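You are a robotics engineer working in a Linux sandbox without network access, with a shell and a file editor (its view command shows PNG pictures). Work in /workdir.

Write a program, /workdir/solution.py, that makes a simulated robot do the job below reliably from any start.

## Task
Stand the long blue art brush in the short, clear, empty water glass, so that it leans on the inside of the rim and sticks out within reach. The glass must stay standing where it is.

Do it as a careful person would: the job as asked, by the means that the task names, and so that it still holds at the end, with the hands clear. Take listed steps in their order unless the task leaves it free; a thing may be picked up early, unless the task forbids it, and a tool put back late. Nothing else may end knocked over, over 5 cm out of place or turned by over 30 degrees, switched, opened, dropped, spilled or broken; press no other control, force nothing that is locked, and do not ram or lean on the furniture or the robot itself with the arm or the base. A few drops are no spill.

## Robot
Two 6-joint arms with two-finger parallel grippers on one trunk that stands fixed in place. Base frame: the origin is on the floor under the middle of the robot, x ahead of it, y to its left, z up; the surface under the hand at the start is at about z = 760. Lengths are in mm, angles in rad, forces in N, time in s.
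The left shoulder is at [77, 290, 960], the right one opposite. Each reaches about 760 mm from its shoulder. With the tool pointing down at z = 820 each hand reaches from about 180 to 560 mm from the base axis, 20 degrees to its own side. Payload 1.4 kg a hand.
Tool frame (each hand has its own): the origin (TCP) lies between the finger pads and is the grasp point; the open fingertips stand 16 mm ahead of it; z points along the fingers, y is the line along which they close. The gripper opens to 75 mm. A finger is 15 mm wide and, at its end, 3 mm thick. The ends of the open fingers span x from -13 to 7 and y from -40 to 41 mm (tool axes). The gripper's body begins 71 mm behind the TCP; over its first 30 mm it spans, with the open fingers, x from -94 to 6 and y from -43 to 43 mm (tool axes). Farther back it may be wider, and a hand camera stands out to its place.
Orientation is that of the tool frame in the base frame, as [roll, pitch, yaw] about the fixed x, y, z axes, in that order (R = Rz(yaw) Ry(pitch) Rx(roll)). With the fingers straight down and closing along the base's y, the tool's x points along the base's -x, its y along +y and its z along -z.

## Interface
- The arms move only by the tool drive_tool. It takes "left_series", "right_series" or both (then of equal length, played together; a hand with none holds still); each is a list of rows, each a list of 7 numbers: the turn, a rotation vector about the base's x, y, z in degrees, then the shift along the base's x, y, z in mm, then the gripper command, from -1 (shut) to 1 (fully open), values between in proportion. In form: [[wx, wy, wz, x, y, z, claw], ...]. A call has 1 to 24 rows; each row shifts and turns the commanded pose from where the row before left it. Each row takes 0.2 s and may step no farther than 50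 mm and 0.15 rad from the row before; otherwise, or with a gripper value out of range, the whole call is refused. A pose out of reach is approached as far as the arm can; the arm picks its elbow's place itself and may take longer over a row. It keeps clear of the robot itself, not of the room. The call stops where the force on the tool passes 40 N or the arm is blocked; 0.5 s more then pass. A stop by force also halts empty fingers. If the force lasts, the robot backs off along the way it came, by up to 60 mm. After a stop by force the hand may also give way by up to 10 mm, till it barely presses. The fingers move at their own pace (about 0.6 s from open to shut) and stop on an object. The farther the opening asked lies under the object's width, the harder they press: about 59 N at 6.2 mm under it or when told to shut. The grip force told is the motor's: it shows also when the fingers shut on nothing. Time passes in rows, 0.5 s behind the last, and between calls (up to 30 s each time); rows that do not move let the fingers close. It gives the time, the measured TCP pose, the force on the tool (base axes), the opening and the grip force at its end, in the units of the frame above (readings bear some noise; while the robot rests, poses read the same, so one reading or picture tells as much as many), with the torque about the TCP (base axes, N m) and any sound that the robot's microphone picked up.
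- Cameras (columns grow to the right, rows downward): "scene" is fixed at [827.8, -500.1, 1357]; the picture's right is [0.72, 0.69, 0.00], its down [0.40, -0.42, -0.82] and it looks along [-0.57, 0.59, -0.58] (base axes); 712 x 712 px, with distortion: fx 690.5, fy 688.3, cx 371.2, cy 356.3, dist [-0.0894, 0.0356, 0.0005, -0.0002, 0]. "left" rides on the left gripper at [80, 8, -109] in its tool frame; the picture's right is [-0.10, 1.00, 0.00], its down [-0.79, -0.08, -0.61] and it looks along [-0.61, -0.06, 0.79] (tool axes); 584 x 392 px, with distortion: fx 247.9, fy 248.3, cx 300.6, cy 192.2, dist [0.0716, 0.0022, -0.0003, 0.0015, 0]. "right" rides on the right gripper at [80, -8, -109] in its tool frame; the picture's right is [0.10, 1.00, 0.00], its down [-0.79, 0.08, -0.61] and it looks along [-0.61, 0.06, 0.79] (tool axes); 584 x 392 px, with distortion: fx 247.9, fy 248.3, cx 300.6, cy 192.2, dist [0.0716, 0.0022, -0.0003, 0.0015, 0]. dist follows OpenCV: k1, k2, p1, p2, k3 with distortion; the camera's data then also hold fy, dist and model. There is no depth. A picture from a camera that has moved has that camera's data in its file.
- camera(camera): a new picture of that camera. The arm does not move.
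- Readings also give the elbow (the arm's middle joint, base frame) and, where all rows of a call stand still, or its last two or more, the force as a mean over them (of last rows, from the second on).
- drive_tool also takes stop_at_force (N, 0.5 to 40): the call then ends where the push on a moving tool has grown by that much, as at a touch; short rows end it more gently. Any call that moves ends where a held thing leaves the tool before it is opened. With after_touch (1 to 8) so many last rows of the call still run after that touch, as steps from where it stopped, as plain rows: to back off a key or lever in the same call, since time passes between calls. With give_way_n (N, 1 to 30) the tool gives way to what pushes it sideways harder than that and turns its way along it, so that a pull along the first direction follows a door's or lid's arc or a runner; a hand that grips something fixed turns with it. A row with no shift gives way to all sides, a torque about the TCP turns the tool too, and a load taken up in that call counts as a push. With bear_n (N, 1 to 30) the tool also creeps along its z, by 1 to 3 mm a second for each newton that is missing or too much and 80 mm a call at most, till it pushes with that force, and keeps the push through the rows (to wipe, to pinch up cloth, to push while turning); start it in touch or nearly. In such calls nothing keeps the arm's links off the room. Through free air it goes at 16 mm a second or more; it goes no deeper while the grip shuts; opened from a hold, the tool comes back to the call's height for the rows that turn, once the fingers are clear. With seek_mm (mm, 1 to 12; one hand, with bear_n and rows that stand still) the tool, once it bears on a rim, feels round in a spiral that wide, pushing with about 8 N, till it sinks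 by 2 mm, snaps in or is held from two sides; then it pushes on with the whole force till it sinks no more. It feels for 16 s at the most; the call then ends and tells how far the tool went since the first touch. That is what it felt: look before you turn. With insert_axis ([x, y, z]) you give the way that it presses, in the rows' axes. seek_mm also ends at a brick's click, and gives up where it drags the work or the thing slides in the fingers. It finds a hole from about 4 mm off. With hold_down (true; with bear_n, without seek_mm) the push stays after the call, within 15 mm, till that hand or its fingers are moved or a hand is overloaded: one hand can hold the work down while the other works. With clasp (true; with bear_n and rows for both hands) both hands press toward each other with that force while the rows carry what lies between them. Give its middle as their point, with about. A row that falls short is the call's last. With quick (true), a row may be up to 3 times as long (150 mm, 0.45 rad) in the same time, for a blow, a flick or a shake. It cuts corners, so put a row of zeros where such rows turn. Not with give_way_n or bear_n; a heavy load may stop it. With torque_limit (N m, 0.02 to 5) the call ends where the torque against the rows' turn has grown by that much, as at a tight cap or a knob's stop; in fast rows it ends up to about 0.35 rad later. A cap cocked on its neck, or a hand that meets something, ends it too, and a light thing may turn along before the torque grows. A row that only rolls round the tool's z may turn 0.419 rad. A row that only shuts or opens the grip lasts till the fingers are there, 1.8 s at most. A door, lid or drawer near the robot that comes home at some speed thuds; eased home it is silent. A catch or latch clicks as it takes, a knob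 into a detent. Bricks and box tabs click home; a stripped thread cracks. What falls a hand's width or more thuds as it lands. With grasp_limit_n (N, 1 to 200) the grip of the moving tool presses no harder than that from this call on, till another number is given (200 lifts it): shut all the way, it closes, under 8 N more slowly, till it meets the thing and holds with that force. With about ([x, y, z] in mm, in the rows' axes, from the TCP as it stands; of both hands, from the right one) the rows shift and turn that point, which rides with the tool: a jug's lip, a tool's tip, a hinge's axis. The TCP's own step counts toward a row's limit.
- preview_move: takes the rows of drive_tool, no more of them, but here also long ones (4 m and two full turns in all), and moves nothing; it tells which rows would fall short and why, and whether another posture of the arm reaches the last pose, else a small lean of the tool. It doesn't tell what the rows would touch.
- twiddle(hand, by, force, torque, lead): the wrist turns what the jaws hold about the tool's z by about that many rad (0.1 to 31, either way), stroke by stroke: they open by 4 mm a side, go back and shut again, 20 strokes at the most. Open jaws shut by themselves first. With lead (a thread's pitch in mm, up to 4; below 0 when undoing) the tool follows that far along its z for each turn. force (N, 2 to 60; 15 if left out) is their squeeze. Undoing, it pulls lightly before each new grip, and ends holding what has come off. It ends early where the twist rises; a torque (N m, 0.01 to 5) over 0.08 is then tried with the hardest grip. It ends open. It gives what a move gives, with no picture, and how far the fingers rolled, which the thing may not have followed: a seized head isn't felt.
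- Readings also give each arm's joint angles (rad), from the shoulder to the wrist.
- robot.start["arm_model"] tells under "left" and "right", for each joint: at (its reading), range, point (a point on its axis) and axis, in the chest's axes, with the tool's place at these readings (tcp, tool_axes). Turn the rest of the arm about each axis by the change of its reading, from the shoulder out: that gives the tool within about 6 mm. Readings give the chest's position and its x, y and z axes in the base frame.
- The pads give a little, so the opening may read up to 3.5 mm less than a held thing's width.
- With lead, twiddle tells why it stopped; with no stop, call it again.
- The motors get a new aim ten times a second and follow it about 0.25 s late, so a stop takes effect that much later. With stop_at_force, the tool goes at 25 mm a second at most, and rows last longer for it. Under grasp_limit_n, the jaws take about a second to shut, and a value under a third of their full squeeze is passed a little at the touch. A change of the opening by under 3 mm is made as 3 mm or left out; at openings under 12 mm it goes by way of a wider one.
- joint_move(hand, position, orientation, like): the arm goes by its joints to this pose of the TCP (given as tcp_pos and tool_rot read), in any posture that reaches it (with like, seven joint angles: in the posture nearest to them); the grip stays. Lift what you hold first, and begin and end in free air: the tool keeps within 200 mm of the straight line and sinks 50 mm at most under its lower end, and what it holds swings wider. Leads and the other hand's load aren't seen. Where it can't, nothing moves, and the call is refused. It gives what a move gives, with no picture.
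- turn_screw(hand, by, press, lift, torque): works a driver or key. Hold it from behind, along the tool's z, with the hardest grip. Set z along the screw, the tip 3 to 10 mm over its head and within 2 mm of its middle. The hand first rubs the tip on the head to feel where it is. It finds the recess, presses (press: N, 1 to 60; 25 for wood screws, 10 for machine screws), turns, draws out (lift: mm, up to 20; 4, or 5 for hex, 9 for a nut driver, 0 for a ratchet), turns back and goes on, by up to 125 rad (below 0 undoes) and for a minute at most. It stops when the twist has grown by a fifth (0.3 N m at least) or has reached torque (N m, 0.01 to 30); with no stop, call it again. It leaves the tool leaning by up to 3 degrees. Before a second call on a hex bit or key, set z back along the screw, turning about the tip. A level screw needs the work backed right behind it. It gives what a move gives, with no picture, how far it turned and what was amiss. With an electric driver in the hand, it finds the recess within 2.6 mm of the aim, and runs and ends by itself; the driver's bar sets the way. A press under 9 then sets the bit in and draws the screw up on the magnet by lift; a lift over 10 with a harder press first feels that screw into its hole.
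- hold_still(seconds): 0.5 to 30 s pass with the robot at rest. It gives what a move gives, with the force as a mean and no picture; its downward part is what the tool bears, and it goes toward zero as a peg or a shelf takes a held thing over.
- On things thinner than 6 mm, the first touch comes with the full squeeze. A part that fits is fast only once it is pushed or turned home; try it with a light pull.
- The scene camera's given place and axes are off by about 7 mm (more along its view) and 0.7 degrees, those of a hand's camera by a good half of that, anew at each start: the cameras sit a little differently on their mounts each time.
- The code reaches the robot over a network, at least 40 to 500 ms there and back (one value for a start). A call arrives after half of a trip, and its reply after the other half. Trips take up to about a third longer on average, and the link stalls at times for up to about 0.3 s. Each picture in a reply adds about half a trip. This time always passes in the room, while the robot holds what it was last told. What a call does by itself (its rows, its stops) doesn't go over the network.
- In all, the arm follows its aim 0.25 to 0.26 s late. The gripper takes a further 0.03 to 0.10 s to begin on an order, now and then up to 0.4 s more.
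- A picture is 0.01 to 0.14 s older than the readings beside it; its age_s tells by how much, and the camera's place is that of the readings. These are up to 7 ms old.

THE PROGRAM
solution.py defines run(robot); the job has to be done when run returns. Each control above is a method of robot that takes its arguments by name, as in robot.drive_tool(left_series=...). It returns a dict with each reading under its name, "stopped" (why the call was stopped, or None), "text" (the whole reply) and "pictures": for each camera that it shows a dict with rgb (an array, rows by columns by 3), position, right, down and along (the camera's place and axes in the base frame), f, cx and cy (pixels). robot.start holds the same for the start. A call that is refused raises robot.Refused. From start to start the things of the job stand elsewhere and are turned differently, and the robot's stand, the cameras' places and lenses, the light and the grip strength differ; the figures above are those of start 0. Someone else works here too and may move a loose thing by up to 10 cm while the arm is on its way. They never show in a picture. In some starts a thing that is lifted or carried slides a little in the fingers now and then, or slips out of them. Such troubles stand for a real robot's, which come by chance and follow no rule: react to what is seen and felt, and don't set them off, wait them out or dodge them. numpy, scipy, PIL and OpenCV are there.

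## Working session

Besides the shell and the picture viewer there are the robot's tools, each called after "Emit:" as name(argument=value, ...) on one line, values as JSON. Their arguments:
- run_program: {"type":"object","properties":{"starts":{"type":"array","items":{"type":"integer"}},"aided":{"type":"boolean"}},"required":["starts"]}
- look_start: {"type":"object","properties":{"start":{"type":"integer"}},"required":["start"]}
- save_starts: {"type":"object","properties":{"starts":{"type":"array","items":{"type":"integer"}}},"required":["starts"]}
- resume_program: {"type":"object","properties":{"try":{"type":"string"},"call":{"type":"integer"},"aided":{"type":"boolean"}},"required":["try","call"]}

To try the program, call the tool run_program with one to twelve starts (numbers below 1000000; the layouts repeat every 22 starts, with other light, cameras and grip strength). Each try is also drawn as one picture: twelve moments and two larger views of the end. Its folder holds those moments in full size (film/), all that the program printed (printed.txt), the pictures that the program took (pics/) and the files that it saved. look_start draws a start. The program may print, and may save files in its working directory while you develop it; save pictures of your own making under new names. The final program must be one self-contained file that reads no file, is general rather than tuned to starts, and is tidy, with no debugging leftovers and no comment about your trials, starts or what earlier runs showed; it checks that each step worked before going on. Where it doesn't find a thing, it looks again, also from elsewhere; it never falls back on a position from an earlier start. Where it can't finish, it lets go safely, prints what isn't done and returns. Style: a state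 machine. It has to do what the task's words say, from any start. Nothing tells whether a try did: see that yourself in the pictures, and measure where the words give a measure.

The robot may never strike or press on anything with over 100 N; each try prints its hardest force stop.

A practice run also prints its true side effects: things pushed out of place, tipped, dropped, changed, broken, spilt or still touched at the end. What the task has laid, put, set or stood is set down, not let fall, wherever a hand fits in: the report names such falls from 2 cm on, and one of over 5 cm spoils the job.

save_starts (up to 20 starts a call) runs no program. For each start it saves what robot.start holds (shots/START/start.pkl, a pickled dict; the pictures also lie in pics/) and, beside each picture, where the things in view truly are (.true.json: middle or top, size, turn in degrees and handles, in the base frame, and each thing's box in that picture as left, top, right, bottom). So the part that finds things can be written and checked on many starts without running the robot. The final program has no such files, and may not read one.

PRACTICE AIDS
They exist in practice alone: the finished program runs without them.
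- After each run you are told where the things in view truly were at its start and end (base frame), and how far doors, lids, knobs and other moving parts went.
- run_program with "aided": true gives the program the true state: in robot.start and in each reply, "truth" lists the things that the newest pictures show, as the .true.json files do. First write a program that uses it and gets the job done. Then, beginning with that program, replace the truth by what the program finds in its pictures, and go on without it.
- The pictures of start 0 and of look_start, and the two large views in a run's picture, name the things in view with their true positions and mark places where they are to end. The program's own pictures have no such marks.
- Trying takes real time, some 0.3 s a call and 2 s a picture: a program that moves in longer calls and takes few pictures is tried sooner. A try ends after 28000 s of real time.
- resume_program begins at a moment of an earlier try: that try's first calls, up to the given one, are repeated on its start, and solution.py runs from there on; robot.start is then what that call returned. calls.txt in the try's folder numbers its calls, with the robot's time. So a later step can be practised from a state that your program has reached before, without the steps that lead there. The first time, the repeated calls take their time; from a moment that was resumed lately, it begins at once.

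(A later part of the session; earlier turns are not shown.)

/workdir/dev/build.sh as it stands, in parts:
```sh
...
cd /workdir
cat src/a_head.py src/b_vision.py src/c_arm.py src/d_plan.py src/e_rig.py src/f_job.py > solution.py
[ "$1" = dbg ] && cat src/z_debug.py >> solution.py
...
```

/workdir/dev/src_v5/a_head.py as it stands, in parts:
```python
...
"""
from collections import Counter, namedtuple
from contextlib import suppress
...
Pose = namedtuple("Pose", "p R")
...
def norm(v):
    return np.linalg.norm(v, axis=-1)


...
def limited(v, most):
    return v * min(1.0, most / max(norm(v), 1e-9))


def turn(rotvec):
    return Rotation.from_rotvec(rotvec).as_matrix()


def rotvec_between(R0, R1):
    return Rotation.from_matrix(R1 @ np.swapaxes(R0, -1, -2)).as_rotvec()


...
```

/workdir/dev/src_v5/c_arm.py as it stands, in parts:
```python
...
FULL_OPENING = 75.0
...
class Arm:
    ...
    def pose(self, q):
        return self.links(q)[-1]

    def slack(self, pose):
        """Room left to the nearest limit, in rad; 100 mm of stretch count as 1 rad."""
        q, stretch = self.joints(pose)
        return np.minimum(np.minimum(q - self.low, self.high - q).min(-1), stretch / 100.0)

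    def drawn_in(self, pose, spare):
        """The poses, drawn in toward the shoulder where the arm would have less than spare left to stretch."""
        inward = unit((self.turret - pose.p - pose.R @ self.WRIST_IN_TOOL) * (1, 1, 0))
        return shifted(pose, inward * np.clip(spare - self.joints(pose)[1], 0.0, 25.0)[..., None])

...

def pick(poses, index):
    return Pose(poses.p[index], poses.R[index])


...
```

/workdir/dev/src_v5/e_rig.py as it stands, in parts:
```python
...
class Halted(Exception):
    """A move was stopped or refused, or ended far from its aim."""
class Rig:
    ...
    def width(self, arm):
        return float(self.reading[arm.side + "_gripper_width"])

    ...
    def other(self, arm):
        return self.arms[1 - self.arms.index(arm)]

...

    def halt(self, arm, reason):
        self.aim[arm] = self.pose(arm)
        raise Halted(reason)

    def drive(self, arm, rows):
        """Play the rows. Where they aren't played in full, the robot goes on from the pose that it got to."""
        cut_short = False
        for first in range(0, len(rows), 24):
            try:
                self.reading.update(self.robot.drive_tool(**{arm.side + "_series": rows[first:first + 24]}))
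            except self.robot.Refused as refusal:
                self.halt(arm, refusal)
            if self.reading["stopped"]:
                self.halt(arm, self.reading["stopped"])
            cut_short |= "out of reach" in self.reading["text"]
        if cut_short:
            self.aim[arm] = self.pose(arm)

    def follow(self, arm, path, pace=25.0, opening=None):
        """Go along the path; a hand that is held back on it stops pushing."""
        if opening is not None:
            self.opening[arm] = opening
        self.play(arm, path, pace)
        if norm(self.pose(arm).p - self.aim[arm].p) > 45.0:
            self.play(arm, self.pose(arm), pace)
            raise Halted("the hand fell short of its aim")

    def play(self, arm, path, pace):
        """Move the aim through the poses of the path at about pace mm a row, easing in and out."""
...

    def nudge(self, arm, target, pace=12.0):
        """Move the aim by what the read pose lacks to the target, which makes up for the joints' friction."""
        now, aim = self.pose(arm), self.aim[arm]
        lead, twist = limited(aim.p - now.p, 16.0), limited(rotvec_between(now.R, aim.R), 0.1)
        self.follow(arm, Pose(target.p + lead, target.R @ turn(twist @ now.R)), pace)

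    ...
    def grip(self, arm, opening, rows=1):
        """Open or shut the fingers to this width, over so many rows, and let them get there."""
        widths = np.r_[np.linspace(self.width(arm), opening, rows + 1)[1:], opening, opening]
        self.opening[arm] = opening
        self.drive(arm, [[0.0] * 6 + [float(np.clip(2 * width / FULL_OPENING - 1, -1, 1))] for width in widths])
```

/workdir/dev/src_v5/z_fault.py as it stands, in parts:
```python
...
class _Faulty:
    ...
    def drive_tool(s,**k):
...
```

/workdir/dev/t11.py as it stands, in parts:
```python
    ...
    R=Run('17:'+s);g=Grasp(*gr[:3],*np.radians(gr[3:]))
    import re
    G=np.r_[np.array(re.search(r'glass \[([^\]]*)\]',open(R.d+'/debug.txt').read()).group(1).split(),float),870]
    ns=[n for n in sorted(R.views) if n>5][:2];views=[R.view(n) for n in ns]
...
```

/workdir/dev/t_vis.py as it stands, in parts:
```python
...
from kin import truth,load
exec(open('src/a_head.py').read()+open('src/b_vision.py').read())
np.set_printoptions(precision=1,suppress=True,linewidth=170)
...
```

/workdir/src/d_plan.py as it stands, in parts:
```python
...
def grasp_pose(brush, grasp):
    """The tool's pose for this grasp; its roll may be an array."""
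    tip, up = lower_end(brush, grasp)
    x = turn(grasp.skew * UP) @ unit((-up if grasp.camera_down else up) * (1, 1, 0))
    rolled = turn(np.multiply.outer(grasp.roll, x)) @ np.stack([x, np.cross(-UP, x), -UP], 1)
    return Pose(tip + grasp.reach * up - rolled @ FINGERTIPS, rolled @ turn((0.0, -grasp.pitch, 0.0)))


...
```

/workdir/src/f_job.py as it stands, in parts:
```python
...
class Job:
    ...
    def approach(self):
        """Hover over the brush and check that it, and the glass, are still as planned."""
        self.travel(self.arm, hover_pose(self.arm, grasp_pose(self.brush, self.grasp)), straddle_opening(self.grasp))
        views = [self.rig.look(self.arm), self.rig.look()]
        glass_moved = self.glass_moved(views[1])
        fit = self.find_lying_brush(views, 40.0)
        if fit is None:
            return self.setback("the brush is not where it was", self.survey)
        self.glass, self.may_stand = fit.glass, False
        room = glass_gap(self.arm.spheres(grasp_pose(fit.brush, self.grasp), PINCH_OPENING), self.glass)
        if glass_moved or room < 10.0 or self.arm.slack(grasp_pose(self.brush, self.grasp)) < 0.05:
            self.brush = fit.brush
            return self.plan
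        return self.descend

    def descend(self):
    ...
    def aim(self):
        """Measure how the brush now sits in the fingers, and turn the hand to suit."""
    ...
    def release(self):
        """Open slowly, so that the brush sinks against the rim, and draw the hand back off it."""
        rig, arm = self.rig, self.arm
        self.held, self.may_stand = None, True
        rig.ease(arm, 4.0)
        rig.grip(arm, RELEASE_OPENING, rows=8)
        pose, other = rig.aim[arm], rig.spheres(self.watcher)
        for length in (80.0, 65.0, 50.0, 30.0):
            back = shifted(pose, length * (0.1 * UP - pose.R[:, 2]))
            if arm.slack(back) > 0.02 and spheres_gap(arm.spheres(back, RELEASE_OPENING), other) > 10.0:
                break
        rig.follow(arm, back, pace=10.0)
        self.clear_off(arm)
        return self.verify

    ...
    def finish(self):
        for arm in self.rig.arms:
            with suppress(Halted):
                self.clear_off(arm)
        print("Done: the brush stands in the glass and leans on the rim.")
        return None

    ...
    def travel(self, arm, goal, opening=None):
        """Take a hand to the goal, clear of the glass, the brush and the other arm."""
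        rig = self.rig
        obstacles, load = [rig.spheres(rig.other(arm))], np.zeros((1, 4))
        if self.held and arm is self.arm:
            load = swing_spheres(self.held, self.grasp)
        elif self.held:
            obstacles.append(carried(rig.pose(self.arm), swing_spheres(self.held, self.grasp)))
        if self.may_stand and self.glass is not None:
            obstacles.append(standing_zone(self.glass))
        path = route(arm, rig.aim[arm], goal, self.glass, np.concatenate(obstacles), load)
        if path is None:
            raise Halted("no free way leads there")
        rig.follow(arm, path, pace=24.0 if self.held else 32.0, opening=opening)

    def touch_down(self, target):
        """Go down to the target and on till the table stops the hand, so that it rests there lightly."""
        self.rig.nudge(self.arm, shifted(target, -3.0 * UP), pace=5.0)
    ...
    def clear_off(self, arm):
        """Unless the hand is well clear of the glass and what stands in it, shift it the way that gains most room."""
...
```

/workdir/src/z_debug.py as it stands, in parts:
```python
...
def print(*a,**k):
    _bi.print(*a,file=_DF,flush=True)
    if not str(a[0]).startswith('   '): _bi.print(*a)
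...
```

```bash
cd /workdir; n=$(grep -n "^carry" runs/022_start38/debug.txt | head -1 | cut -d: -f1); grep "PLAN" runs/022_start38/debug.txt; sed -n "$((n-3)),$((n+110))p" runs/022_start38/debug.txt | grep -v "seen \|FIT" | cut -c1-190
```

```text
     PLAN left Grasp(bristles_down=False, reach=166.0, camera_down=False, pitch=20, skew=0.0, roll=0)
     PLAN left Grasp(bristles_down=False, reach=156.0, camera_down=False, pitch=20, skew=0.0, roll=0)
pinch
   #324 left rows 6 t 494.2 p [573.8 221.2 777.7] lag [ 7.5 18.9  9.4] tw 0.028 st 56 F [1.1, -0.3, 10.6] w 7.1  
   #325 left rows 8 t 496.7 p [559.4 247.8 812.4] lag [  1.2  18.6 -31.8] tw 0.009 st 58 F [2.3, -0.5, -1.9] w 7.0  
carry
   #327 left rows 24 t 504.0 p [ 368.5   37.7 1073.2] lag [ 29.4  35.2 -20. ] tw 0.721 st 131 F [6.8, 0.5, 1.0] w 7.0  
   #328 left rows 9 t 506.7 p [ 340.4   24.6 1072.9] lag [  1.3  22.1 -20.3] tw 0.025 st 131 F [0.5, -0.1, 1.3] w 7.0  
aim
       depth/astray/tip/rim [-40.1  35.5  -3.8  -6.8] pinch in tool [ 1.6 -0.1  7.1] axis [ 94.8  -2.2 -31.7] lean 12.9 az 171
       TRUE [349.0, 10.0, 1022.0] 164.0 92 [225.0, 9.0, 10.0] [911.0, 1132.0] [367.0, -29.0] rel err [ 0.5 -0.4 -2.2]
       depth/astray/tip/rim [-41.   35.6  -3.9  -6.9] pinch in tool [ 2.2 -0.8  6.6] axis [ 94.8  -2.3 -31.7] lean 12.8 az 171
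       TRUE [349.0, 10.0, 1022.0] 164.0 92 [225.0, 9.0, 10.0] [911.0, 1132.0] [367.0, -29.0] rel err [ 0.7 -0.4 -1.3]
   #331 left rows 4 t 510.6 p [ 337.5    7.  1048.7] lag [  3.9  21.7 -25.6] tw 0.013 st 158 F [-3.5, -0.7, -0.6] w 7.0  
insert
   #332 left rows 3 t 512.2 p [ 338.3    7.2 1044.2] lag [  2.1  20.7 -22.2] tw 0.014 st 159 F [-2.7, -0.1, 0.2] w 7.0  
   #333 left rows 2 t 513.5 p [ 338.6    6.8 1043.8] lag [  1.9  20.9 -22.1] tw 0.013 st 159 F [-2.4, 0.5, 1.2] w 7.0  
   #334 left rows 2 t 514.8 p [ 338.7    7.1 1043.8] lag [  2.2  21.1 -21.9] tw 0.013 st 159 F [-1.1, 0.6, 0.9] w 7.0  
       depth/astray/tip/rim [-15.   11.5  20.2  17.2] pinch in tool [ 1.8 -0.8  6.4] axis [ 95.   -2.4 -31.2] lean 12.1 az 160
       TRUE [346.0, -9.0, 993.0] 152.0 89 [225.0, 9.0, 10.0] [882.0, 1103.0] [367.0, -29.0] rel err [ 0.2 -0.5  2. ]
   #337 left rows 2 t 517.9 p [ 338.8    6.  1042.5] lag [  2.5  21.4 -19.8] tw 0.015 st 161 F [-0.3, 0.3, 2.1] w 7.0  
   #338 left rows 2 t 519.3 p [ 338.1    6.1 1040.9] lag [  3.6  21.5 -20.3] tw 0.013 st 163 F [0.6, 1.1, 1.2] w 7.0  
   #339 left rows 2 t 520.6 p [ 338.1    6.1 1040.9] lag [  3.6  21.4 -20.6] tw 0.012 st 163 F [0.5, 0.9, 1.7] w 7.0  
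       depth/astray/tip/rim [-12.8  10.9  20.8  17.8] pinch in tool [ 1.8 -1.3  5.6] axis [ 95.   -2.1 -31. ] lean 12.6 az 160
       TRUE [347.0, -10.0, 990.0] 152.0 89 [225.0, 9.0, 10.0] [879.0, 1100.0] [367.0, -29.0] rel err [-0.3 -0.   2.6]
   #342 left rows 2 t 523.9 p [ 337.6    5.2 1039.5] lag [  4.1  21.1 -21.6] tw 0.011 st 164 F [1.0, 0.9, 0.1] w 7.0  
   #343 left rows 2 t 525.2 p [ 337.6    5.2 1039.4] lag [  3.9  20.8 -22.2] tw 0.011 st 164 F [0.2, 1.4, 2.3] w 7.0  
   #344 left rows 2 t 526.5 p [ 337.4    5.4 1039. ] lag [  3.6  20.8 -22.8] tw 0.011 st 164 F [1.8, 0.4, 0.8] w 7.0  
       depth/astray/tip/rim [-11.2  10.1  21.6  18.6] pinch in tool [ 2.4 -1.2  5.6] axis [ 95.   -2.5 -31. ] lean 12.2 az 160
       TRUE [346.0, -10.0, 987.0] 152.0 89 [225.0, 9.0, 10.0] [877.0, 1098.0] [367.0, -29.0] rel err [-0.5 -0.7  4.1]
   #347 left rows 2 t 530.0 p [ 337.4    5.5 1038.8] lag [  2.6  20.9 -22.8] tw 0.011 st 163 F [0.2, 0.2, -0.1] w 7.0  
   #348 left rows 2 t 531.4 p [ 337.4    5.5 1038.7] lag [  2.1  21.  -22.9] tw 0.011 st 162 F [-0.8, 0.3, 0.7] w 7.0  
   #349 left rows 2 t 532.7 p [ 337.2    5.1 1038.7] lag [  1.7  20.7 -22.9] tw 0.009 st 162 F [-1.5, 0.1, 0.1] w 7.0  
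       depth/astray/tip/rim [-10.6  10.   21.7  18.7] pinch in tool [ 2.  -1.2  5.5] axis [ 95.1  -2.4 -30.9] lean 12.1 az 160
       TRUE [346.0, -11.0, 987.0] 152.0 89 [225.0, 9.0, 10.0] [876.0, 1098.0] [367.0, -29.0] rel err [-0.6  0.2  3.6]
   #352 left rows 2 t 535.8 p [ 337.2    5.1 1038.8] lag [  1.4  20.7 -23.2] tw 0.011 st 162 F [-2.1, 0.1, -0.8] w 7.0  
   #353 left rows 2 t 537.2 p [ 337.2    5.1 1038.8] lag [  1.4  20.7 -23.2] tw 0.011 st 162 F [-1.8, 0.5, -0.4] w 7.0  
   #354 left rows 2 t 538.5 p [ 337.2    5.1 1038.8] lag [  1.3  20.7 -23.3] tw 0.011 st 162 F [-1.9, 0.5, -0.3] w 7.0  
       depth/astray/tip/rim [-10.8   9.8  21.9  18.9] pinch in tool [ 2.2 -1.1  5.5] axis [ 95.1  -2.4 -30.9] lean 12.2 az 160
       TRUE [346.0, -11.0, 987.0] 151.0 89 [225.0, 9.0, 10.0] [877.0, 1098.0] [367.0, -29.0] rel err [-0.7 -0.   3.8]
   #357 left rows 2 t 541.8 p [ 337.2    5.  1038.7] lag [  1.3  20.3 -23.2] tw 0.011 st 162 F [-1.4, 0.6, 1.1] w 7.0  
   #358 left rows 2 t 543.1 p [ 337.2    5.  1038.8] lag [  1.2  20.3 -23.2] tw 0.011 st 161 F [-1.3, 0.1, 0.0] w 7.0  
   #359 left rows 2 t 544.4 p [ 337.2    4.9 1038.8] lag [  1.2  20.1 -23.2] tw 0.011 st 161 F [-1.0, 1.0, -0.1] w 7.0  
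       depth/astray/tip/rim [-10.5   9.6  22.1  19.1] pinch in tool [ 1.9 -1.1  5.5] axis [ 95.1  -2.4 -31. ] lean 12.2 az 160
       TRUE [346.0, -11.0, 987.0] 151.0 89 [225.0, 9.0, 10.0] [877.0, 1098.0] [367.0, -29.0] rel err [-0.7 -0.3  3.5]
   #362 left rows 2 t 547.3 p [ 337.1    5.4 1038.7] lag [  1.1  20.5 -23.7] tw 0.011 st 161 F [-2.7, 0.4, -0.4] w 7.0  
   #363 left rows 2 t 548.7 p [ 337.5    5.8 1038.6] lag [  1.   21.  -23.9] tw 0.010 st 161 F [-5.7, -1.2, -0.7] w 7.0  
   #364 left rows 2 t 550.0 p [ 336.7    5.7 1038.7] lag [  0.2  21.1 -23.7] tw 0.012 st 161 F [-3.0, -0.5, 0.2] w 7.0  
       depth/astray/tip/rim [-10.1  10.2  21.5  18.5] pinch in tool [ 1.9 -1.   5.9] axis [ 95.1  -2.5 -31. ] lean 11.9 az 160
       TRUE [345.0, -11.0, 987.0] 151.0 89 [225.0, 9.0, 10.0] [876.0, 1098.0] [367.0, -29.0] rel err [-0.6  0.2  3.2]
   #367 left rows 2 t 553.1 p [ 337.1    5.9 1038.9] lag [ -0.3  21.  -23.6] tw 0.012 st 160 F [-4.8, -0.5, -0.4] w 7.0  
   #368 left rows 2 t 554.4 p [ 337.2    5.9 1039. ] lag [ -0.2  21.  -23.5] tw 0.012 st 160 F [-4.4, -0.1, -0.2] w 7.0  
   #369 left rows 2 t 555.8 p [ 337.2    5.8 1039. ] lag [ -0.2  20.9 -23.5] tw 0.012 st 160 F [-4.2, -0.7, -0.5] w 7.0  
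       depth/astray/tip/rim [-10.5   9.9  21.8  18.8] pinch in tool [ 2.  -0.9  6.1] axis [ 95.   -2.6 -31.1] lean 12.0 az 160
       TRUE [345.0, -11.0, 988.0] 151.0 89 [225.0, 9.0, 10.0] [877.0, 1099.0] [367.0, -29.0] rel err [-0.2 -0.1  2.5]
   #372 left rows 2 t 559.0 p [ 338.     5.6 1039.4] lag [  0.4  20.3 -23.1] tw 0.012 st 160 F [-4.8, -1.0, 0.4] w 7.0  
   #373 left rows 2 t 560.4 p [ 337.7    6.2 1039.7] lag [  0.3  20.6 -22.8] tw 0.013 st 160 F [-4.5, 0.6, -0.5] w 7.0  
   #374 left rows 2 t 561.7 p [ 337.8    6.2 1039.7] lag [  0.2  20.9 -22.7] tw 0.013 st 160 F [-4.8, -1.1, -1.1] w 7.0  
       depth/astray/tip/rim [-11.2   9.9  21.8  18.8] pinch in tool [ 2.3 -0.7  6.5] axis [ 95.   -2.5 -31. ] lean 11.9 az 160
       TRUE [345.0, -11.0, 988.0] 151.0 89 [225.0, 9.0, 10.0] [878.0, 1099.0] [367.0, -29.0] rel err [-0.1 -0.1  3.3]
   #377 left rows 2 t 565.0 p [ 337.9    6.1 1039.8] lag [ -0.1  20.6 -22.5] tw 0.011 st 159 F [-4.1, -0.1, -0.1] w 7.0  
   #378 left rows 2 t 566.3 p [ 338.     6.1 1039.9] lag [  0.   20.5 -22.3] tw 0.012 st 159 F [-3.3, -0.3, -1.4] w 7.0  
   #379 left rows 2 t 567.7 p [ 338.     6.1 1039.9] lag [  0.   20.5 -22.4] tw 0.012 st 159 F [-4.8, -1.0, -0.4] w 7.0  
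       depth/astray/tip/rim [-10.9   9.6  22.1  19.1] pinch in tool [ 1.8 -0.6  6.6] axis [ 95.   -2.4 -31. ] lean 12.0 az 160
       TRUE [345.0, -11.0, 989.0] 151.0 89 [225.0, 9.0, 10.0] [878.0, 1100.0] [367.0, -29.0] rel err [ 0.2 -0.3  2. ]
  the brush could not be brought to the floor of the glass
back_out
   #382 left rows 7 t 571.8 p [ 341.1    4.9 1082.3] lag [  3.1  19.3 -31. ] tw 0.025 st 132 F [-1.1, -0.1, -2.7] w 7.0  
replan
post_lookout
   #384 right rows 2 t 574.2 p [ 459.4 -172.9 1025.5] lag [-0.9 -0.9  1.5] tw 0.005 st 98 F [-5.0, -1.7, -2.6] w 0.0  
carry
   #388 left rows 7 t 579.8 p [ 337.9   17.  1075. ] lag [  2.7  19.8 -15.3] tw 0.018 st 142 F [0.7, 0.6, 2.2] w 7.0  
aim
       depth/astray/tip/rim [-44.1  17.4  14.3  11.3] pinch in tool [-1.1 -0.1  7.1] axis [ 94.9  -2.8 -31.3] lean 13.5 az 157
       TRUE [346.0, -1.0, 1024.0] 150.0 89 [225.0, 9.0, 10.0] [914.0, 1135.0] [367.0, -29.0] rel err [ 0.9 -1.  -0.6]
       depth/astray/tip/rim [-44.7  17.4  14.3  11.3] pinch in tool [-0.6 -0.4  6.8] axis [ 94.9  -2.9 -31.3] lean 13.4 az 157
       TRUE [346.0, -1.0, 1024.0] 150.0 89 [225.0, 9.0, 10.0] [914.0, 1135.0] [367.0, -29.0] rel err [ 0.9 -1.   0.1]
   #391 left rows 3 t 583.2 p [ 335.6    6.6 1048.2] lag [  3.1  21.2 -24.2] tw 0.012 st 158 F [6.3, 0.7, -0.1] w 7.0  
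insert
   #392 left rows 2 t 584.5 p [ 336.4    6.4 1047.1] lag [  1.1  20.5 -18.3] tw 0.012 st 159 F [-0.1, 0.7, 0.6] w 7.0  
   #393 left rows 2 t 585.8 p [ 336.1    6.6 1045.6] lag [  1.8  21.3 -17.9] tw 0.014 st 161 F [1.5, 0.1, 1.6] w 7.0  
   #394 left rows 2 t 587.1 p [ 335.7    6.1 1043.8] lag [  2.2  21.1 -19.3] tw 0.013 st 162 F [0.2, 0.7, 1.3] w 7.0  
       depth/astray/tip/rim [-15.8  11.3  20.4  17.4] pinch in tool [ 0.7 -0.3  4.9] axis [ 95.1  -2.3 -30.8] lean 13.1 az 162
       TRUE [345.0, -9.0, 993.0] 154.0 89 [225.0, 9.0, 10.0] [882.0, 1103.0] [367.0, -29.0] rel err [-0.5 -1.   2.3]
   #397 left rows 2 t 590.5 p [ 335.1    4.7 1042.6] lag [  2.3  21.5 -18.2] tw 0.014 st 164 F [1.9, 0.5, 1.1] w 7.0  
```

```bash
cd /workdir; n=$(grep -n "^slide" runs/022_start9/debug.txt | head -1 | cut -d: -f1); sed -n "$((n+8)),$((n+75))p" runs/022_start9/debug.txt | grep -v "seen " | cut -c1-190
```

```text
   #189 left rows 2 t 319.5 p [628.1 121.8 778.9] lag [13.4  2.  12.3] tw 0.047 st 74 F [4.1, -0.8, -0.1] w 14.4  
   #190 left rows 7 t 322.0 p [601.  119.2 778.6] lag [15.8  4.4 12. ] tw 0.056 st 99 F [8.1, -1.7, -1.2] w 14.4  
   #191 left rows 4 t 324.1 p [603.6 112.5 781.4] lag [18.4 -2.3 14.8] tw 0.076 st 99 F [2.8, -0.9, -0.9] w 34.1  
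step_back
   #192 left rows 4 t 325.8 p [578.9 110.4 838.2] lag [4.9 2.7 0.3] tw 0.005 st 114 F [4.7, -0.7, -1.0] w 34.3  
survey
     FIT mis 0.7 mid [608.4 110.8 764.4] d [ 0.5  3.  -0.1] dang 0.2 glass [432.5 -43.4] corr [(array([0.2, 0.1, 0. ]), array([-0.1, -0.1,  0.2]))]
       TRUE [607.0, 116.0, 765.0] 38.0 36 [225.0, 9.0, 10.0] [757.0, 772.0] [429.0, -40.0] rel err [-2.1 -1.8 -0.6]
plan
     PLAN left Grasp(bristles_down=True, reach=156.0, camera_down=True, pitch=-15, skew=0.0, roll=-6)
post_lookout
   #195 right rows 14 t 333.5 p [ 558.9 -194.2  996.2] lag [-2.7  0.1  2.5] tw 0.010 st 26 F [-0.7, 1.5, -0.2] w 0.0  
approach
   #198 left rows 24 t 341.9 p [607.5 170.1 917.2] lag [45.8 87.8 74.2] tw 0.623 st 43 F [-11.4, 5.2, -2.0] w 34.3  
   #199 left rows 6 t 344.0 p [566.9  85.5 855.1] lag [ 5.2  3.2 12.1] tw 0.028 st 43 F [-2.3, 2.4, 0.3] w 34.3  
     rim #201 scene None
     FIT mis 0.6 mid [607.5 111.1 764.5] d [-0.9  0.4  0.1] dang 0.2 glass [433.  -41.6] corr [(array([-0.8,  0.6,  1.7]), array([-0.5, -0.7,  0.5])), (array([ 0.2,  0. , -0.1]), array([0.5,
       TRUE [607.0, 116.0, 765.0] 38.0 36 [225.0, 9.0, 10.0] [757.0, 772.0] [429.0, -40.0] rel err [-3.5 -3.3 -0.5]
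plan
     PLAN left Grasp(bristles_down=True, reach=146.0, camera_down=True, pitch=-15, skew=0.0, roll=-6)
post_lookout
   #203 right rows 11 t 350.7 p [ 276.3 -164.   992.5] lag [ 0.3 -1.7 -1.1] tw 0.015 st 168 F [5.4, -1.1, 2.7] w 0.0  
     rim #205 scene None
approach
   #206 left rows 13 t 356.6 p [572.1  92.6 853.3] lag [ 3.4  3.8 10.1] tw 0.021 st 41 F [-0.5, 1.7, 1.1] w 34.3  
     rim #208 scene None
     FIT mis 0.6 mid [607.1 111.  764.2] d [-0.3 -0.1 -0.2] dang 0.1 glass [433.1 -41.4] corr [(array([-0.6,  0.2,  1.8]), array([-0.7, -0.6,  2.7])), (array([ 0.2,  0. , -0.1]), array([0.6,
       TRUE [607.0, 116.0, 765.0] 38.0 36 [225.0, 9.0, 10.0] [757.0, 772.0] [429.0, -40.0] rel err [-4.  -3.6 -0.8]
plan
     PLAN left Grasp(bristles_down=True, reach=156.0, camera_down=True, pitch=-15, skew=0.0, roll=-6)
post_lookout
   #210 right rows 10 t 363.5 p [ 531.3 -266.1 1024. ] lag [-2.3  2.4  2.1] tw 0.012 st 47 F [-0.8, 1.1, -0.7] w 0.0  
     rim #212 scene None
approach
   #213 left rows 13 t 369.9 p [565.2  83.9 852.9] lag [ 4.8  1.2 10. ] tw 0.023 st 45 F [4.2, -2.1, 1.3] w 34.3  
     rim #215 scene None
     FIT mis 0.6 mid [607.6 111.5 764.5] d [0.4 0.5 0.2] dang 0.1 glass [432.9 -41.3] corr [(array([-0.8,  0.6,  1.8]), array([-0.5, -0.7,  0.5])), (array([ 0.2,  0.1, -0.1]), array([0.5, 0.
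       TRUE [607.0, 116.0, 765.0] 38.0 36 [225.0, 9.0, 10.0] [757.0, 772.0] [429.0, -40.0] rel err [-3.3 -3.2 -0.5]
plan
     PLAN left Grasp(bristles_down=True, reach=146.0, camera_down=True, pitch=-15, skew=0.0, roll=-6)
post_lookout
   #217 right rows 10 t 377.4 p [ 278.  -162.6  992.3] lag [ 2.1 -0.6 -1.3] tw 0.015 st 168 F [5.1, 0.8, 1.5] w 0.0  
     rim #219 scene None
approach
   #220 left rows 13 t 384.1 p [575.3  90.6 856.5] lag [ 6.4  1.4 13.3] tw 0.025 st 41 F [2.2, -0.5, 2.2] w 34.3  
     rim #222 scene None
     FIT mis 0.6 mid [607.3 111.2 764.3] d [-0.3 -0.4 -0.2] dang 0.0 glass [433.  -41.4] corr [(array([-0.5,  0.2,  1.8]), array([-0.6, -0.6,  2.3])), (array([ 0.2,  0.1, -0.1]), array([0.5,
       TRUE [607.0, 116.0, 765.0] 38.0 36 [225.0, 9.0, 10.0] [757.0, 772.0] [429.0, -40.0] rel err [-3.7 -3.4 -0.7]
plan
     PLAN left Grasp(bristles_down=True, reach=166.0, camera_down=True, pitch=-15, skew=0.0, roll=-4)
post_lookout
   #224 right rows 10 t 392.0 p [ 532.2 -265.3 1025. ] lag [-1.2  3.2  3.1] tw 0.017 st 47 F [-7.4, 1.4, -3.2] w 0.0  
     rim #226 scene None
approach
   #227 left rows 14 t 399.3 p [558.6  77.4 854.5] lag [ 5.   2.  11.4] tw 0.018 st 39 F [1.6, -0.5, 2.0] w 34.3  
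     rim #229 scene None
     FIT mis 0.6 mid [607.1 111.3 764.5] d [-0.1  0.1  0.2] dang 0.0 glass [433.  -41.1] corr [(array([-0.8,  0.6,  1.8]), array([-0.6, -0.8,  0.5])), (array([ 0.2,  0.1, -0.1]), array([0.6,
       TRUE [607.0, 116.0, 765.0] 38.0 36 [225.0, 9.0, 10.0] [757.0, 772.0] [429.0, -40.0] rel err [-3.9 -3.6 -0.5]
descend
   #230 left rows 6 t 404.2 p [566.5  78.5 805. ] lag [ 3.3 -0.6 12.1] tw 0.015 st 41 F [-0.8, -0.4, 1.4] w 34.3  
     FIT mis 0.2 mid [613.3 112.1 764.6] d [ 0.6  0.6 -1.8] dang 1.0 glass [433.  -41.1] corr [(array([-0.3,  0.3, -0.1]), array([-0.4, -0.4,  0.3]))]
```

```bash
cd /workdir; grep "left rows" runs/022_start38/debug.txt | awk 'NR<=260' | python3 -c "
import sys,re
L=sys.stdin.read().split('\n')
for i,l in enumerate(L):
    m=re.search(r'lag \[([^\]]*)\]',l)
    if not m: continue
    v=[float(x) for x in m.group(1).split()]
    if abs(v[1])>8 or 'short' in l or 'stopped' in l:
        print('\n'.join(x[:330] for x in L[max(0,i-6):i+14]));break
"; grep -c "short" runs/0*/debug.txt | grep -v ":0"
```

```text
   #12 left rows 4 t 18.9 p [592.4 147.8 781.5] lag [ 2.  -1.   8.4] tw 0.009 st 30 F [1.8, 0.0, 2.5] w 20.6  
   #13 left rows 3 t 20.4 p [592.6 148.3 781.2] lag [ 2.2 -0.5 13.1] tw 0.012 st 31 F [7.4, -1.6, 4.0] w 20.6  
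   #14 left rows 6 t 22.5 p [607.  151.3 780.8] lag [-7.9 -2.4 12.7] tw 0.019 st 8 F [-10.8, 1.7, 3.0] w 20.6  
   #15 left rows 4 t 24.2 p [617.  150.3 781.9] lag [ 2.1 -3.4 13.8] tw 0.020 st 8 F [-1.2, -0.7, 1.7] w 14.6  
   #16 left rows 3 t 25.9 p [617.3 149.8 781.5] lag [ 2.4 -3.9 18.4] tw 0.023 st 8 F [9.9, -3.0, 4.4] w 14.8  
   #17 left rows 2 t 27.2 p [616.9 150.  781.5] lag [ 2.  -3.7 12. ] tw 0.021 st 8 F [-1.9, -0.6, 3.6] w 14.8  
   #18 left rows 3 t 28.9 p [621.4 154.5 781.6] lag [ 1.6 -8.7 12.1] tw 0.026 st 5 F [-0.6, -1.1, 0.7] w 14.6  
   #19 left rows 4 t 31.6 p [623.1 154.9 784.9] lag [ 3.3 -8.3 15.4] tw 0.033 st 5 F [-6.8, 1.6, 0.5] w 33.7  
   #20 left rows 5 t 33.7 p [600.4 168.7 839.6] lag [ -3.8  -2.6 -10.9] tw 0.020 st 14 F [10.6, -2.9, -0.5] w 33.7  
   #22 left rows 7 t 37.6 p [592.5 183.3 849.2] lag [2.7 0.1 7.5] tw 0.014 st 38 F [3.9, -0.7, 2.1] w 33.7  
   #25 left rows 6 t 41.5 p [614.1 160.2 807.3] lag [1.4 0.9 7.3] tw 0.014 st 15 F [-12.7, 4.1, -0.1] w 33.7  
   #27 left rows 3 t 43.6 p [614.5 158.4 793.6] lag [0.5 1.7 5.6] tw 0.009 st 15 F [-16.2, 3.6, 1.3] w 33.7  
   #28 left rows 5 t 45.6 p [615.7 156.9 783. ] lag [ 0.7  0.9 12.2] tw 0.006 st 19 F [8.1, -2.0, 3.9] w 33.8  
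   #29 left rows 3 t 47.2 p [615.6 156.9 782.7] lag [ 0.6  0.9 16.9] tw 0.004 st 19 F [1.9, -0.5, 5.2] w 33.8  
   #30 left rows 2 t 48.6 p [615.3 156.9 783.2] lag [0.3 0.9 9.5] tw 0.006 st 18 F [-2.6, 0.5, 1.4] w 33.8  
   #32 left rows 4 t 51.1 p [616.  157.  782.2] lag [1.  1.  8.5] tw 0.006 st 18 F [-3.1, 0.5, 2.2] w 19.7  
   #33 left rows 3 t 52.8 p [616.2 157.4 781.5] lag [ 1.2  1.4 12.8] tw 0.006 st 19 F [-10.4, 2.6, 4.3] w 19.7  
   #34 left rows 3 t 54.3 p [616.4 157.3 781.5] lag [ 1.4  1.3 17.8] tw 0.006 st 19 F [-2.4, 0.7, 3.3] w 19.7  
   #35 left rows 2 t 55.6 p [616.3 156.6 781.9] lag [ 1.3  0.6 12.4] tw 0.006 st 19 F [4.2, -1.5, 4.4] w 19.7  
   #36 left rows 4 t 57.2 p [622.9 159.2 783.2] lag [-8.1 -3.9 13.7] tw 0.024 st 5 F [-14.0, 2.9, 4.9] w 19.9  
runs/008_start12/debug.txt:1
runs/009_start10/debug.txt:3
runs/011_start116/debug.txt:1
runs/022_start12/debug.txt:1
runs/022_start38/debug.txt:2
```

```bash
cd /workdir; grep -n -B7 -A8 "short" runs/022_start38/debug.txt | grep -v "seen \|FIT\|TRUE" | cut -c1-420; grep -h "short" runs/022_start12/debug.txt runs/011_start116/debug.txt runs/009_start10/debug.txt| cut -c1-420
```

```text
114-   #79 left rows 3 t 123.6 p [633.8 185.5 781. ] lag [ 3.1 -3.5 14.4] tw 0.017 st 34 F [0.9, -0.2, 3.8] w 20.2  
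115-   #80 left rows 2 t 124.9 p [633.8 185.9 781.1] lag [ 3.1 -3.1 12.1] tw 0.017 st 34 F [-0.5, -0.2, 2.9] w 20.2  
116-   #81 left rows 7 t 127.2 p [621.5 181.7 781.8] lag [19.8  0.6 12.8] tw 0.074 st 60 F [7.7, -0.5, -0.2] w 20.2  
117-   #82 left rows 4 t 129.2 p [619.2 181.2 781.6] lag [17.5  0.1 12.6] tw 0.069 st 60 F [5.6, -1.2, 0.7] w 14.3  
118-   #83 left rows 3 t 130.8 p [619.2 181.1 781.2] lag [17.5 -0.  17.2] tw 0.069 st 61 F [4.7, 0.2, 2.6] w 14.3  
119-   #84 left rows 2 t 132.1 p [618.9 181.  781.7] lag [17.2 -0.1 12.5] tw 0.067 st 60 F [4.5, 0.1, -0.4] w 14.3  
120-   #85 left rows 7 t 134.4 p [592.1 173.8 781.8] lag [19.3  0.5 12.6] tw 0.071 st 86 F [9.9, -1.5, -0.8] w 14.3  
121:   #86 left rows 4 t 136.2 p [592.5 174.8 782. ] lag [19.7  1.5 12.8] tw 0.073 st 86 F [-3.6, 1.0, -0.5] w 24.1  ["left hand out of reach, approached as far as the arm can: row 1 (row 1: the arm can't take that pose from this posture; short by 0.0 mm and 0.07 rad)"]
122-   #87 left rows 4 t 137.9 p [553.4 176.  827.6] lag [-15.8  -1.  -16.3] tw 0.003 st 95 F [5.9, -1.1, -2.1] w 34.2  
126-     SLIDE left Grasp(bristles_down=False, reach=130.0, camera_down=False, pitch=30, skew=25, roll=0)
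127-   #89 left rows 7 t 142.0 p [568.9 177.3 836.1] lag [-17.9  -4.4  -6.2] tw 0.008 st 24 F [-5.9, 1.4, 1.6] w 34.2  
--
289-   #212 left rows 4 t 325.4 p [590.9 146.2 779.2] lag [-18.3  -6.2   9.2] tw 0.024 st 6 F [-8.4, 2.1, 4.1] w 20.6  
290-   #213 left rows 3 t 326.9 p [591.2 146.  778.9] lag [-18.   -6.4  13.9] tw 0.024 st 6 F [1.9, -1.2, 7.9] w 20.6  
291-   #214 left rows 3 t 328.4 p [591.7 147.8 778.9] lag [-21.4 -14.7  13.9] tw 0.033 st 5 F [-9.4, 0.8, 5.8] w 20.2  
292-   #215 left rows 4 t 330.2 p [592.5 149.5 778.7] lag [-20.6 -13.   13.7] tw 0.036 st 5 F [-5.7, -0.8, 6.3] w 14.6  
293-   #216 left rows 3 t 331.8 p [592.5 149.4 778.4] lag [-20.6 -13.1  18.4] tw 0.035 st 5 F [-9.6, -0.2, 6.3] w 14.6  
294-   #217 left rows 2 t 333.1 p [592.5 149.5 778.9] lag [-20.4 -13.   12.5] tw 0.035 st 5 F [-10.6, 1.0, 6.3] w 14.6  
295-   #218 left rows 3 t 334.6 p [593.  150.5 779.7] lag [-22.4 -22.1  13.3] tw 0.055 st 5 F [8.8, -5.4, 6.1] w 14.5  
296:   #219 left rows 4 t 336.4 p [592.1 148.3 781.1] lag [-23.3 -24.3  14.7] tw 0.063 st 5 F [2.9, -1.1, 0.1] w 23.8  ["left hand out of reach, approached as far as the arm can: row 1 (row 1: the arm can't take that pose from this posture; short by 0.0 mm and 0.052 rad)"]
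297-   #220 left rows 4 t 338.2 p [576.9 175.1 813.1] lag [ -1.4  21.  -34.2] tw 0.015 st 25 F [-0.8, -0.3, -2.0] w 33.8  
301-     SLIDE left Grasp(bristles_down=False, reach=130.0, camera_down=False, pitch=30, skew=-38, roll=0)
302-   #222 left rows 6 t 341.9 p [582.2 186.7 826.9] lag [  6.4  21.2 -15.6] tw 0.024 st 29 F [-3.5, 0.4, 1.1] w 33.8  
   #106 left rows 4 t 172.2 p [666.3 214.8 789.8] lag [18.8  6.9 14.4] tw 0.072 st 67 F [2.4, 0.1, 0.3] w 25.7  ["left hand out of reach, approached as far as the arm can: row 1 (row 1: the arm can't take that pose from this posture; short by 0.0 mm and 0.07 rad)"]
   #48 right rows 10 t 80.4 p [ 323.2 -163.3  953.5] lag [  3.9  -4.1 -10.8] tw 0.030 st 304 F [1.1, 2.5, -2.4] w 59.7  ['right hand out of reach, approached as far as the arm can: row 10 (row 10: the arm would meet the other arm; short by 5.0 mm and 0.0 rad)']
   #13 right rows 3 t 20.5 p [518.4  87.  802.8] lag [-0.1 -6.2  0.5] F [-0.8, -0.6, -0.3] w 34.4  ["right hand out of reach, approached as far as the arm can: row 2 (row 2: the arm can't take that pose from this posture; short by 5.0 mm and 0.017 rad)"]
   #15 right rows 2 t 22.7 p [518.8  92.9 805.3] lag [ 2.5 -3.9 22.8] F [0.8, -0.6, 0.8] w 34.4  ["right hand out of reach, approached as far as the arm can: row 1 (row 1: the arm can't take that pose from this posture; short by 6.0 mm and 0.017 rad)"]
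  a move was halted (the hand fell short of its aim)
```

```bash
cd /workdir; python3 - <<'E'
def rep(a,b):
    global s
    assert s.count(a)==1,a
    s=s.replace(a,b)
p='src/e_rig.py';s=open(p).read()
i=s.index("    def drive(self, arm, rows):");j=s.index("    def nudge(")
s=s[:i]+'''    def drive(self, arm, steps, widths):
        """Play a row for each step from the first of these poses on. False if a row fell short, which ends the move."""
        claws = np.clip(2 * np.broadcast_to(widths, len(steps.p) - 1) / FULL_OPENING - 1, -1, 1)
        rows = np.c_[np.degrees(rotvec_between(steps.R[:-1], steps.R[1:])), np.diff(steps.p, axis=0), claws].tolist()
        self.aim[arm] = pick(steps, -1)
        for first in range(0, len(rows), 24):
            try:
                self.reading.update(self.robot.drive_tool(**{arm.side + "_series": rows[first:first + 24]}))
            except self.robot.Refused as refusal:
                self.aim[arm] = pick(steps, first)
                raise Halted(refusal) from refusal
            now = self.pose(arm)
            if self.reading["stopped"]:
                self.aim[arm] = now
                raise Halted(self.reading["stopped"])
            if short := re.search(r"row (\\d+):.*?short by ([\\d.]+) mm and ([\\d.]+) rad", self.reading["text"]):
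                self.aim[arm] = toward(pick(steps, first + int(short[1])), now, float(short[2]), float(short[3]))
                return False
        return True

    def paced(self, arm, path, pace):
        """Poses from the aim through those of the path, about pace mm apart and closer at both ends."""
        p = np.vstack([self.aim[arm].p, arm.drawn_in(path, 5.0).p])
        R = np.concatenate([[self.aim[arm].R], path.R.reshape(-1, 3, 3)])
        effort = np.maximum(norm(np.diff(p, axis=0)), 280.0 * norm(rotvec_between(R[:-1], R[1:]))) / pace + 1e-6
        effort = np.r_[0.0, np.cumsum(effort)]
        speed = np.r_[0.5, np.ones(int(effort[-1])), 0.5]
        marks = np.minimum(np.r_[0.0, np.cumsum(speed)] / speed.sum(), 1.0) * effort[-1]
        return Pose(np.stack([np.interp(marks, effort, column) for column in p.T], 1),
                    Slerp(effort, Rotation.from_matrix(R))(marks).as_matrix())

    def follow(self, arm, path, pace=25.0, opening=None):
        """Go along the path; a hand that is held back on it stops pushing."""
        if opening is not None:
            self.opening[arm] = opening
        steps = self.paced(arm, path, pace)
        self.drive(arm, steps, self.opening[arm])
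        if norm(self.pose(arm).p - steps.p[-1]) > 45.0:
            self.drive(arm, self.paced(arm, self.pose(arm), pace), self.opening[arm])
            raise Halted("the hand fell short of its aim")

    def reckon_anew(self, arm):
        """In free air the hand is near its aim; where the reckoned aim is not, the reckoning has drifted."""
        self.aim[arm] = toward(self.pose(arm), self.aim[arm], 20.0, 0.1)

'''+s[j:]
rep('''    def halt(self, arm, reason):
        self.aim[arm] = self.pose(arm)
        raise Halted(reason)

''','')
rep('''        widths = np.r_[np.linspace(self.width(arm), opening, rows + 1)[1:], opening, opening]
        self.opening[arm] = opening
        self.drive(arm, [[0.0] * 6 + [float(np.clip(2 * width / FULL_OPENING - 1, -1, 1))] for width in widths])
''','''        self.opening[arm] = opening
        for _ in range(3):
            widths = np.r_[np.linspace(self.width(arm), opening, rows + 1)[1:], opening, opening]
            still = Pose(*(np.stack([part] * (len(widths) + 1)) for part in self.aim[arm]))
            if self.drive(arm, still, widths):
                break
''')
rep("limited(aim.p - now.p, 16.0)","limited(aim.p - now.p, 20.0)")
open(p,'w').write(s)

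p='src/c_arm.py';s=open(p).read()
rep('''def pick(poses''','''def toward(pose, other, length, angle):
    """The pose, moved toward the other one by no more than this length and angle."""
    twist = limited(rotvec_between(pose.R, other.R), angle)
    return Pose(pose.p + limited(other.p - pose.p, length), turn(twist) @ pose.R)


def pick(poses''')
open(p,'w').write(s)
p='src/a_head.py';s=open(p).read()
rep("from collections import","import re\nfrom collections import")
open(p,'w').write(s)

p='src/f_job.py';s=open(p).read()
rep('''        if glass_moved or room < 10.0 or self.arm.slack(grasp_pose(self.brush, self.grasp)) < 0.05:
            self.brush = fit.brush
            return self.plan
        return self.descend
''','''        if glass_moved or room < 10.0:
            self.brush = fit.brush
            return self.plan
        return self.descend if self.arm.slack(grasp_pose(self.brush, self.grasp)) > 0.04 else self.plan
''')
rep('''        rig.follow(arm, back, pace=10.0)
        self.clear_off(arm)
''','''        with suppress(Halted):
            rig.follow(arm, back, pace=10.0)
            self.clear_off(arm)
''')
rep('''opening=opening)

    def touch_down''','''opening=opening)
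        rig.reckon_anew(arm)

    def touch_down''')
open(p,'w').write(s)
E
grep -h "short\|out of reach" -r runs/*/debug.txt runs/*/printed.txt 2>/dev/null | grep -o "out of reach.*" | sort | uniq -c; sed -n '/def nudge/,$p' src/e_rig.py
```

```text
      2 out of reach, approached as far as the arm can: row 1 (row 1: the arm can't take that pose from this posture; short by 0.0 mm and 0.052 rad)"]
      2 out of reach, approached as far as the arm can: row 1 (row 1: the arm can't take that pose from this posture; short by 0.0 mm and 0.07 rad)"]
      1 out of reach, approached as far as the arm can: row 1 (row 1: the arm can't take that pose from this posture; short by 6.0 mm and 0.017 rad)"]
      1 out of reach, approached as far as the arm can: row 10 (row 10: joint 4 at its end (1 is at the shoulder); short by 7.0 mm and 0.035 rad)']
      1 out of reach, approached as far as the arm can: row 10 (row 10: the arm would meet the other arm; short by 5.0 mm and 0.0 rad)']
      1 out of reach, approached as far as the arm can: row 2 (row 2: the arm can't take that pose from this posture; short by 4.0 mm and 0.017 rad)"]
      1 out of reach, approached as far as the arm can: row 2 (row 2: the arm can't take that pose from this posture; short by 5.0 mm and 0.017 rad)"]
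    def nudge(self, arm, target, pace=12.0):
        """Move the aim by what the read pose lacks to the target, which makes up for the joints' friction."""
        now, aim = self.pose(arm), self.aim[arm]
        lead, twist = limited(aim.p - now.p, 20.0), limited(rotvec_between(now.R, aim.R), 0.1)
        self.follow(arm, Pose(target.p + lead, target.R @ turn(twist @ now.R)), pace)

    def settle(self, arm, target, pace=12.0, tolerance=2.0):
        for _ in range(3):
            self.nudge(arm, target, pace)
            if norm(self.pose(arm).p - target.p) < tolerance:
                break

    def trail(self, arm):
        """How far the hand stays above its aim, by friction or because something bears it."""
        return self.pose(arm).p[2] - self.aim[arm].p[2]

    def ease(self, arm, trail):
        """Stop pushing down: raise the aim till the hand stays no more than trail above it."""
        if self.trail(arm) > trail + 2.0:
            self.follow(arm, shifted(self.aim[arm], (self.trail(arm) - trail) * UP))

    def grip(self, arm, opening, rows=1):
        """Open or shut the fingers to this width, over so many rows, and let them get there."""
        self.opening[arm] = opening
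        for _ in range(3):
            widths = np.r_[np.linspace(self.width(arm), opening, rows + 1)[1:], opening, opening]
            still = Pose(*(np.stack([part] * (len(widths) + 1)) for part in self.aim[arm]))
            if self.drive(arm, still, widths):
                break
```

```bash
cd /workdir; python3 - <<'E'
def rep(a,b):
    global s
    assert s.count(a)==1,a
    s=s.replace(a,b)
p='src/e_rig.py';s=open(p).read()
rep('''        rows = np.c_[np.degrees(rotvec_between(steps.R[:-1], steps.R[1:])), np.diff(steps.p, axis=0), claws].tolist()
''','''        turns = np.degrees(rotvec_between(steps.R[:-1], steps.R[1:]))
        rows = np.c_[turns, np.diff(steps.p, axis=0), claws].round(6).tolist()
''')
open(p,'w').write(s)
E
dev/build.sh dbg; cat src/z_far.py >> solution.py
```

```text
1670 solution.py
```

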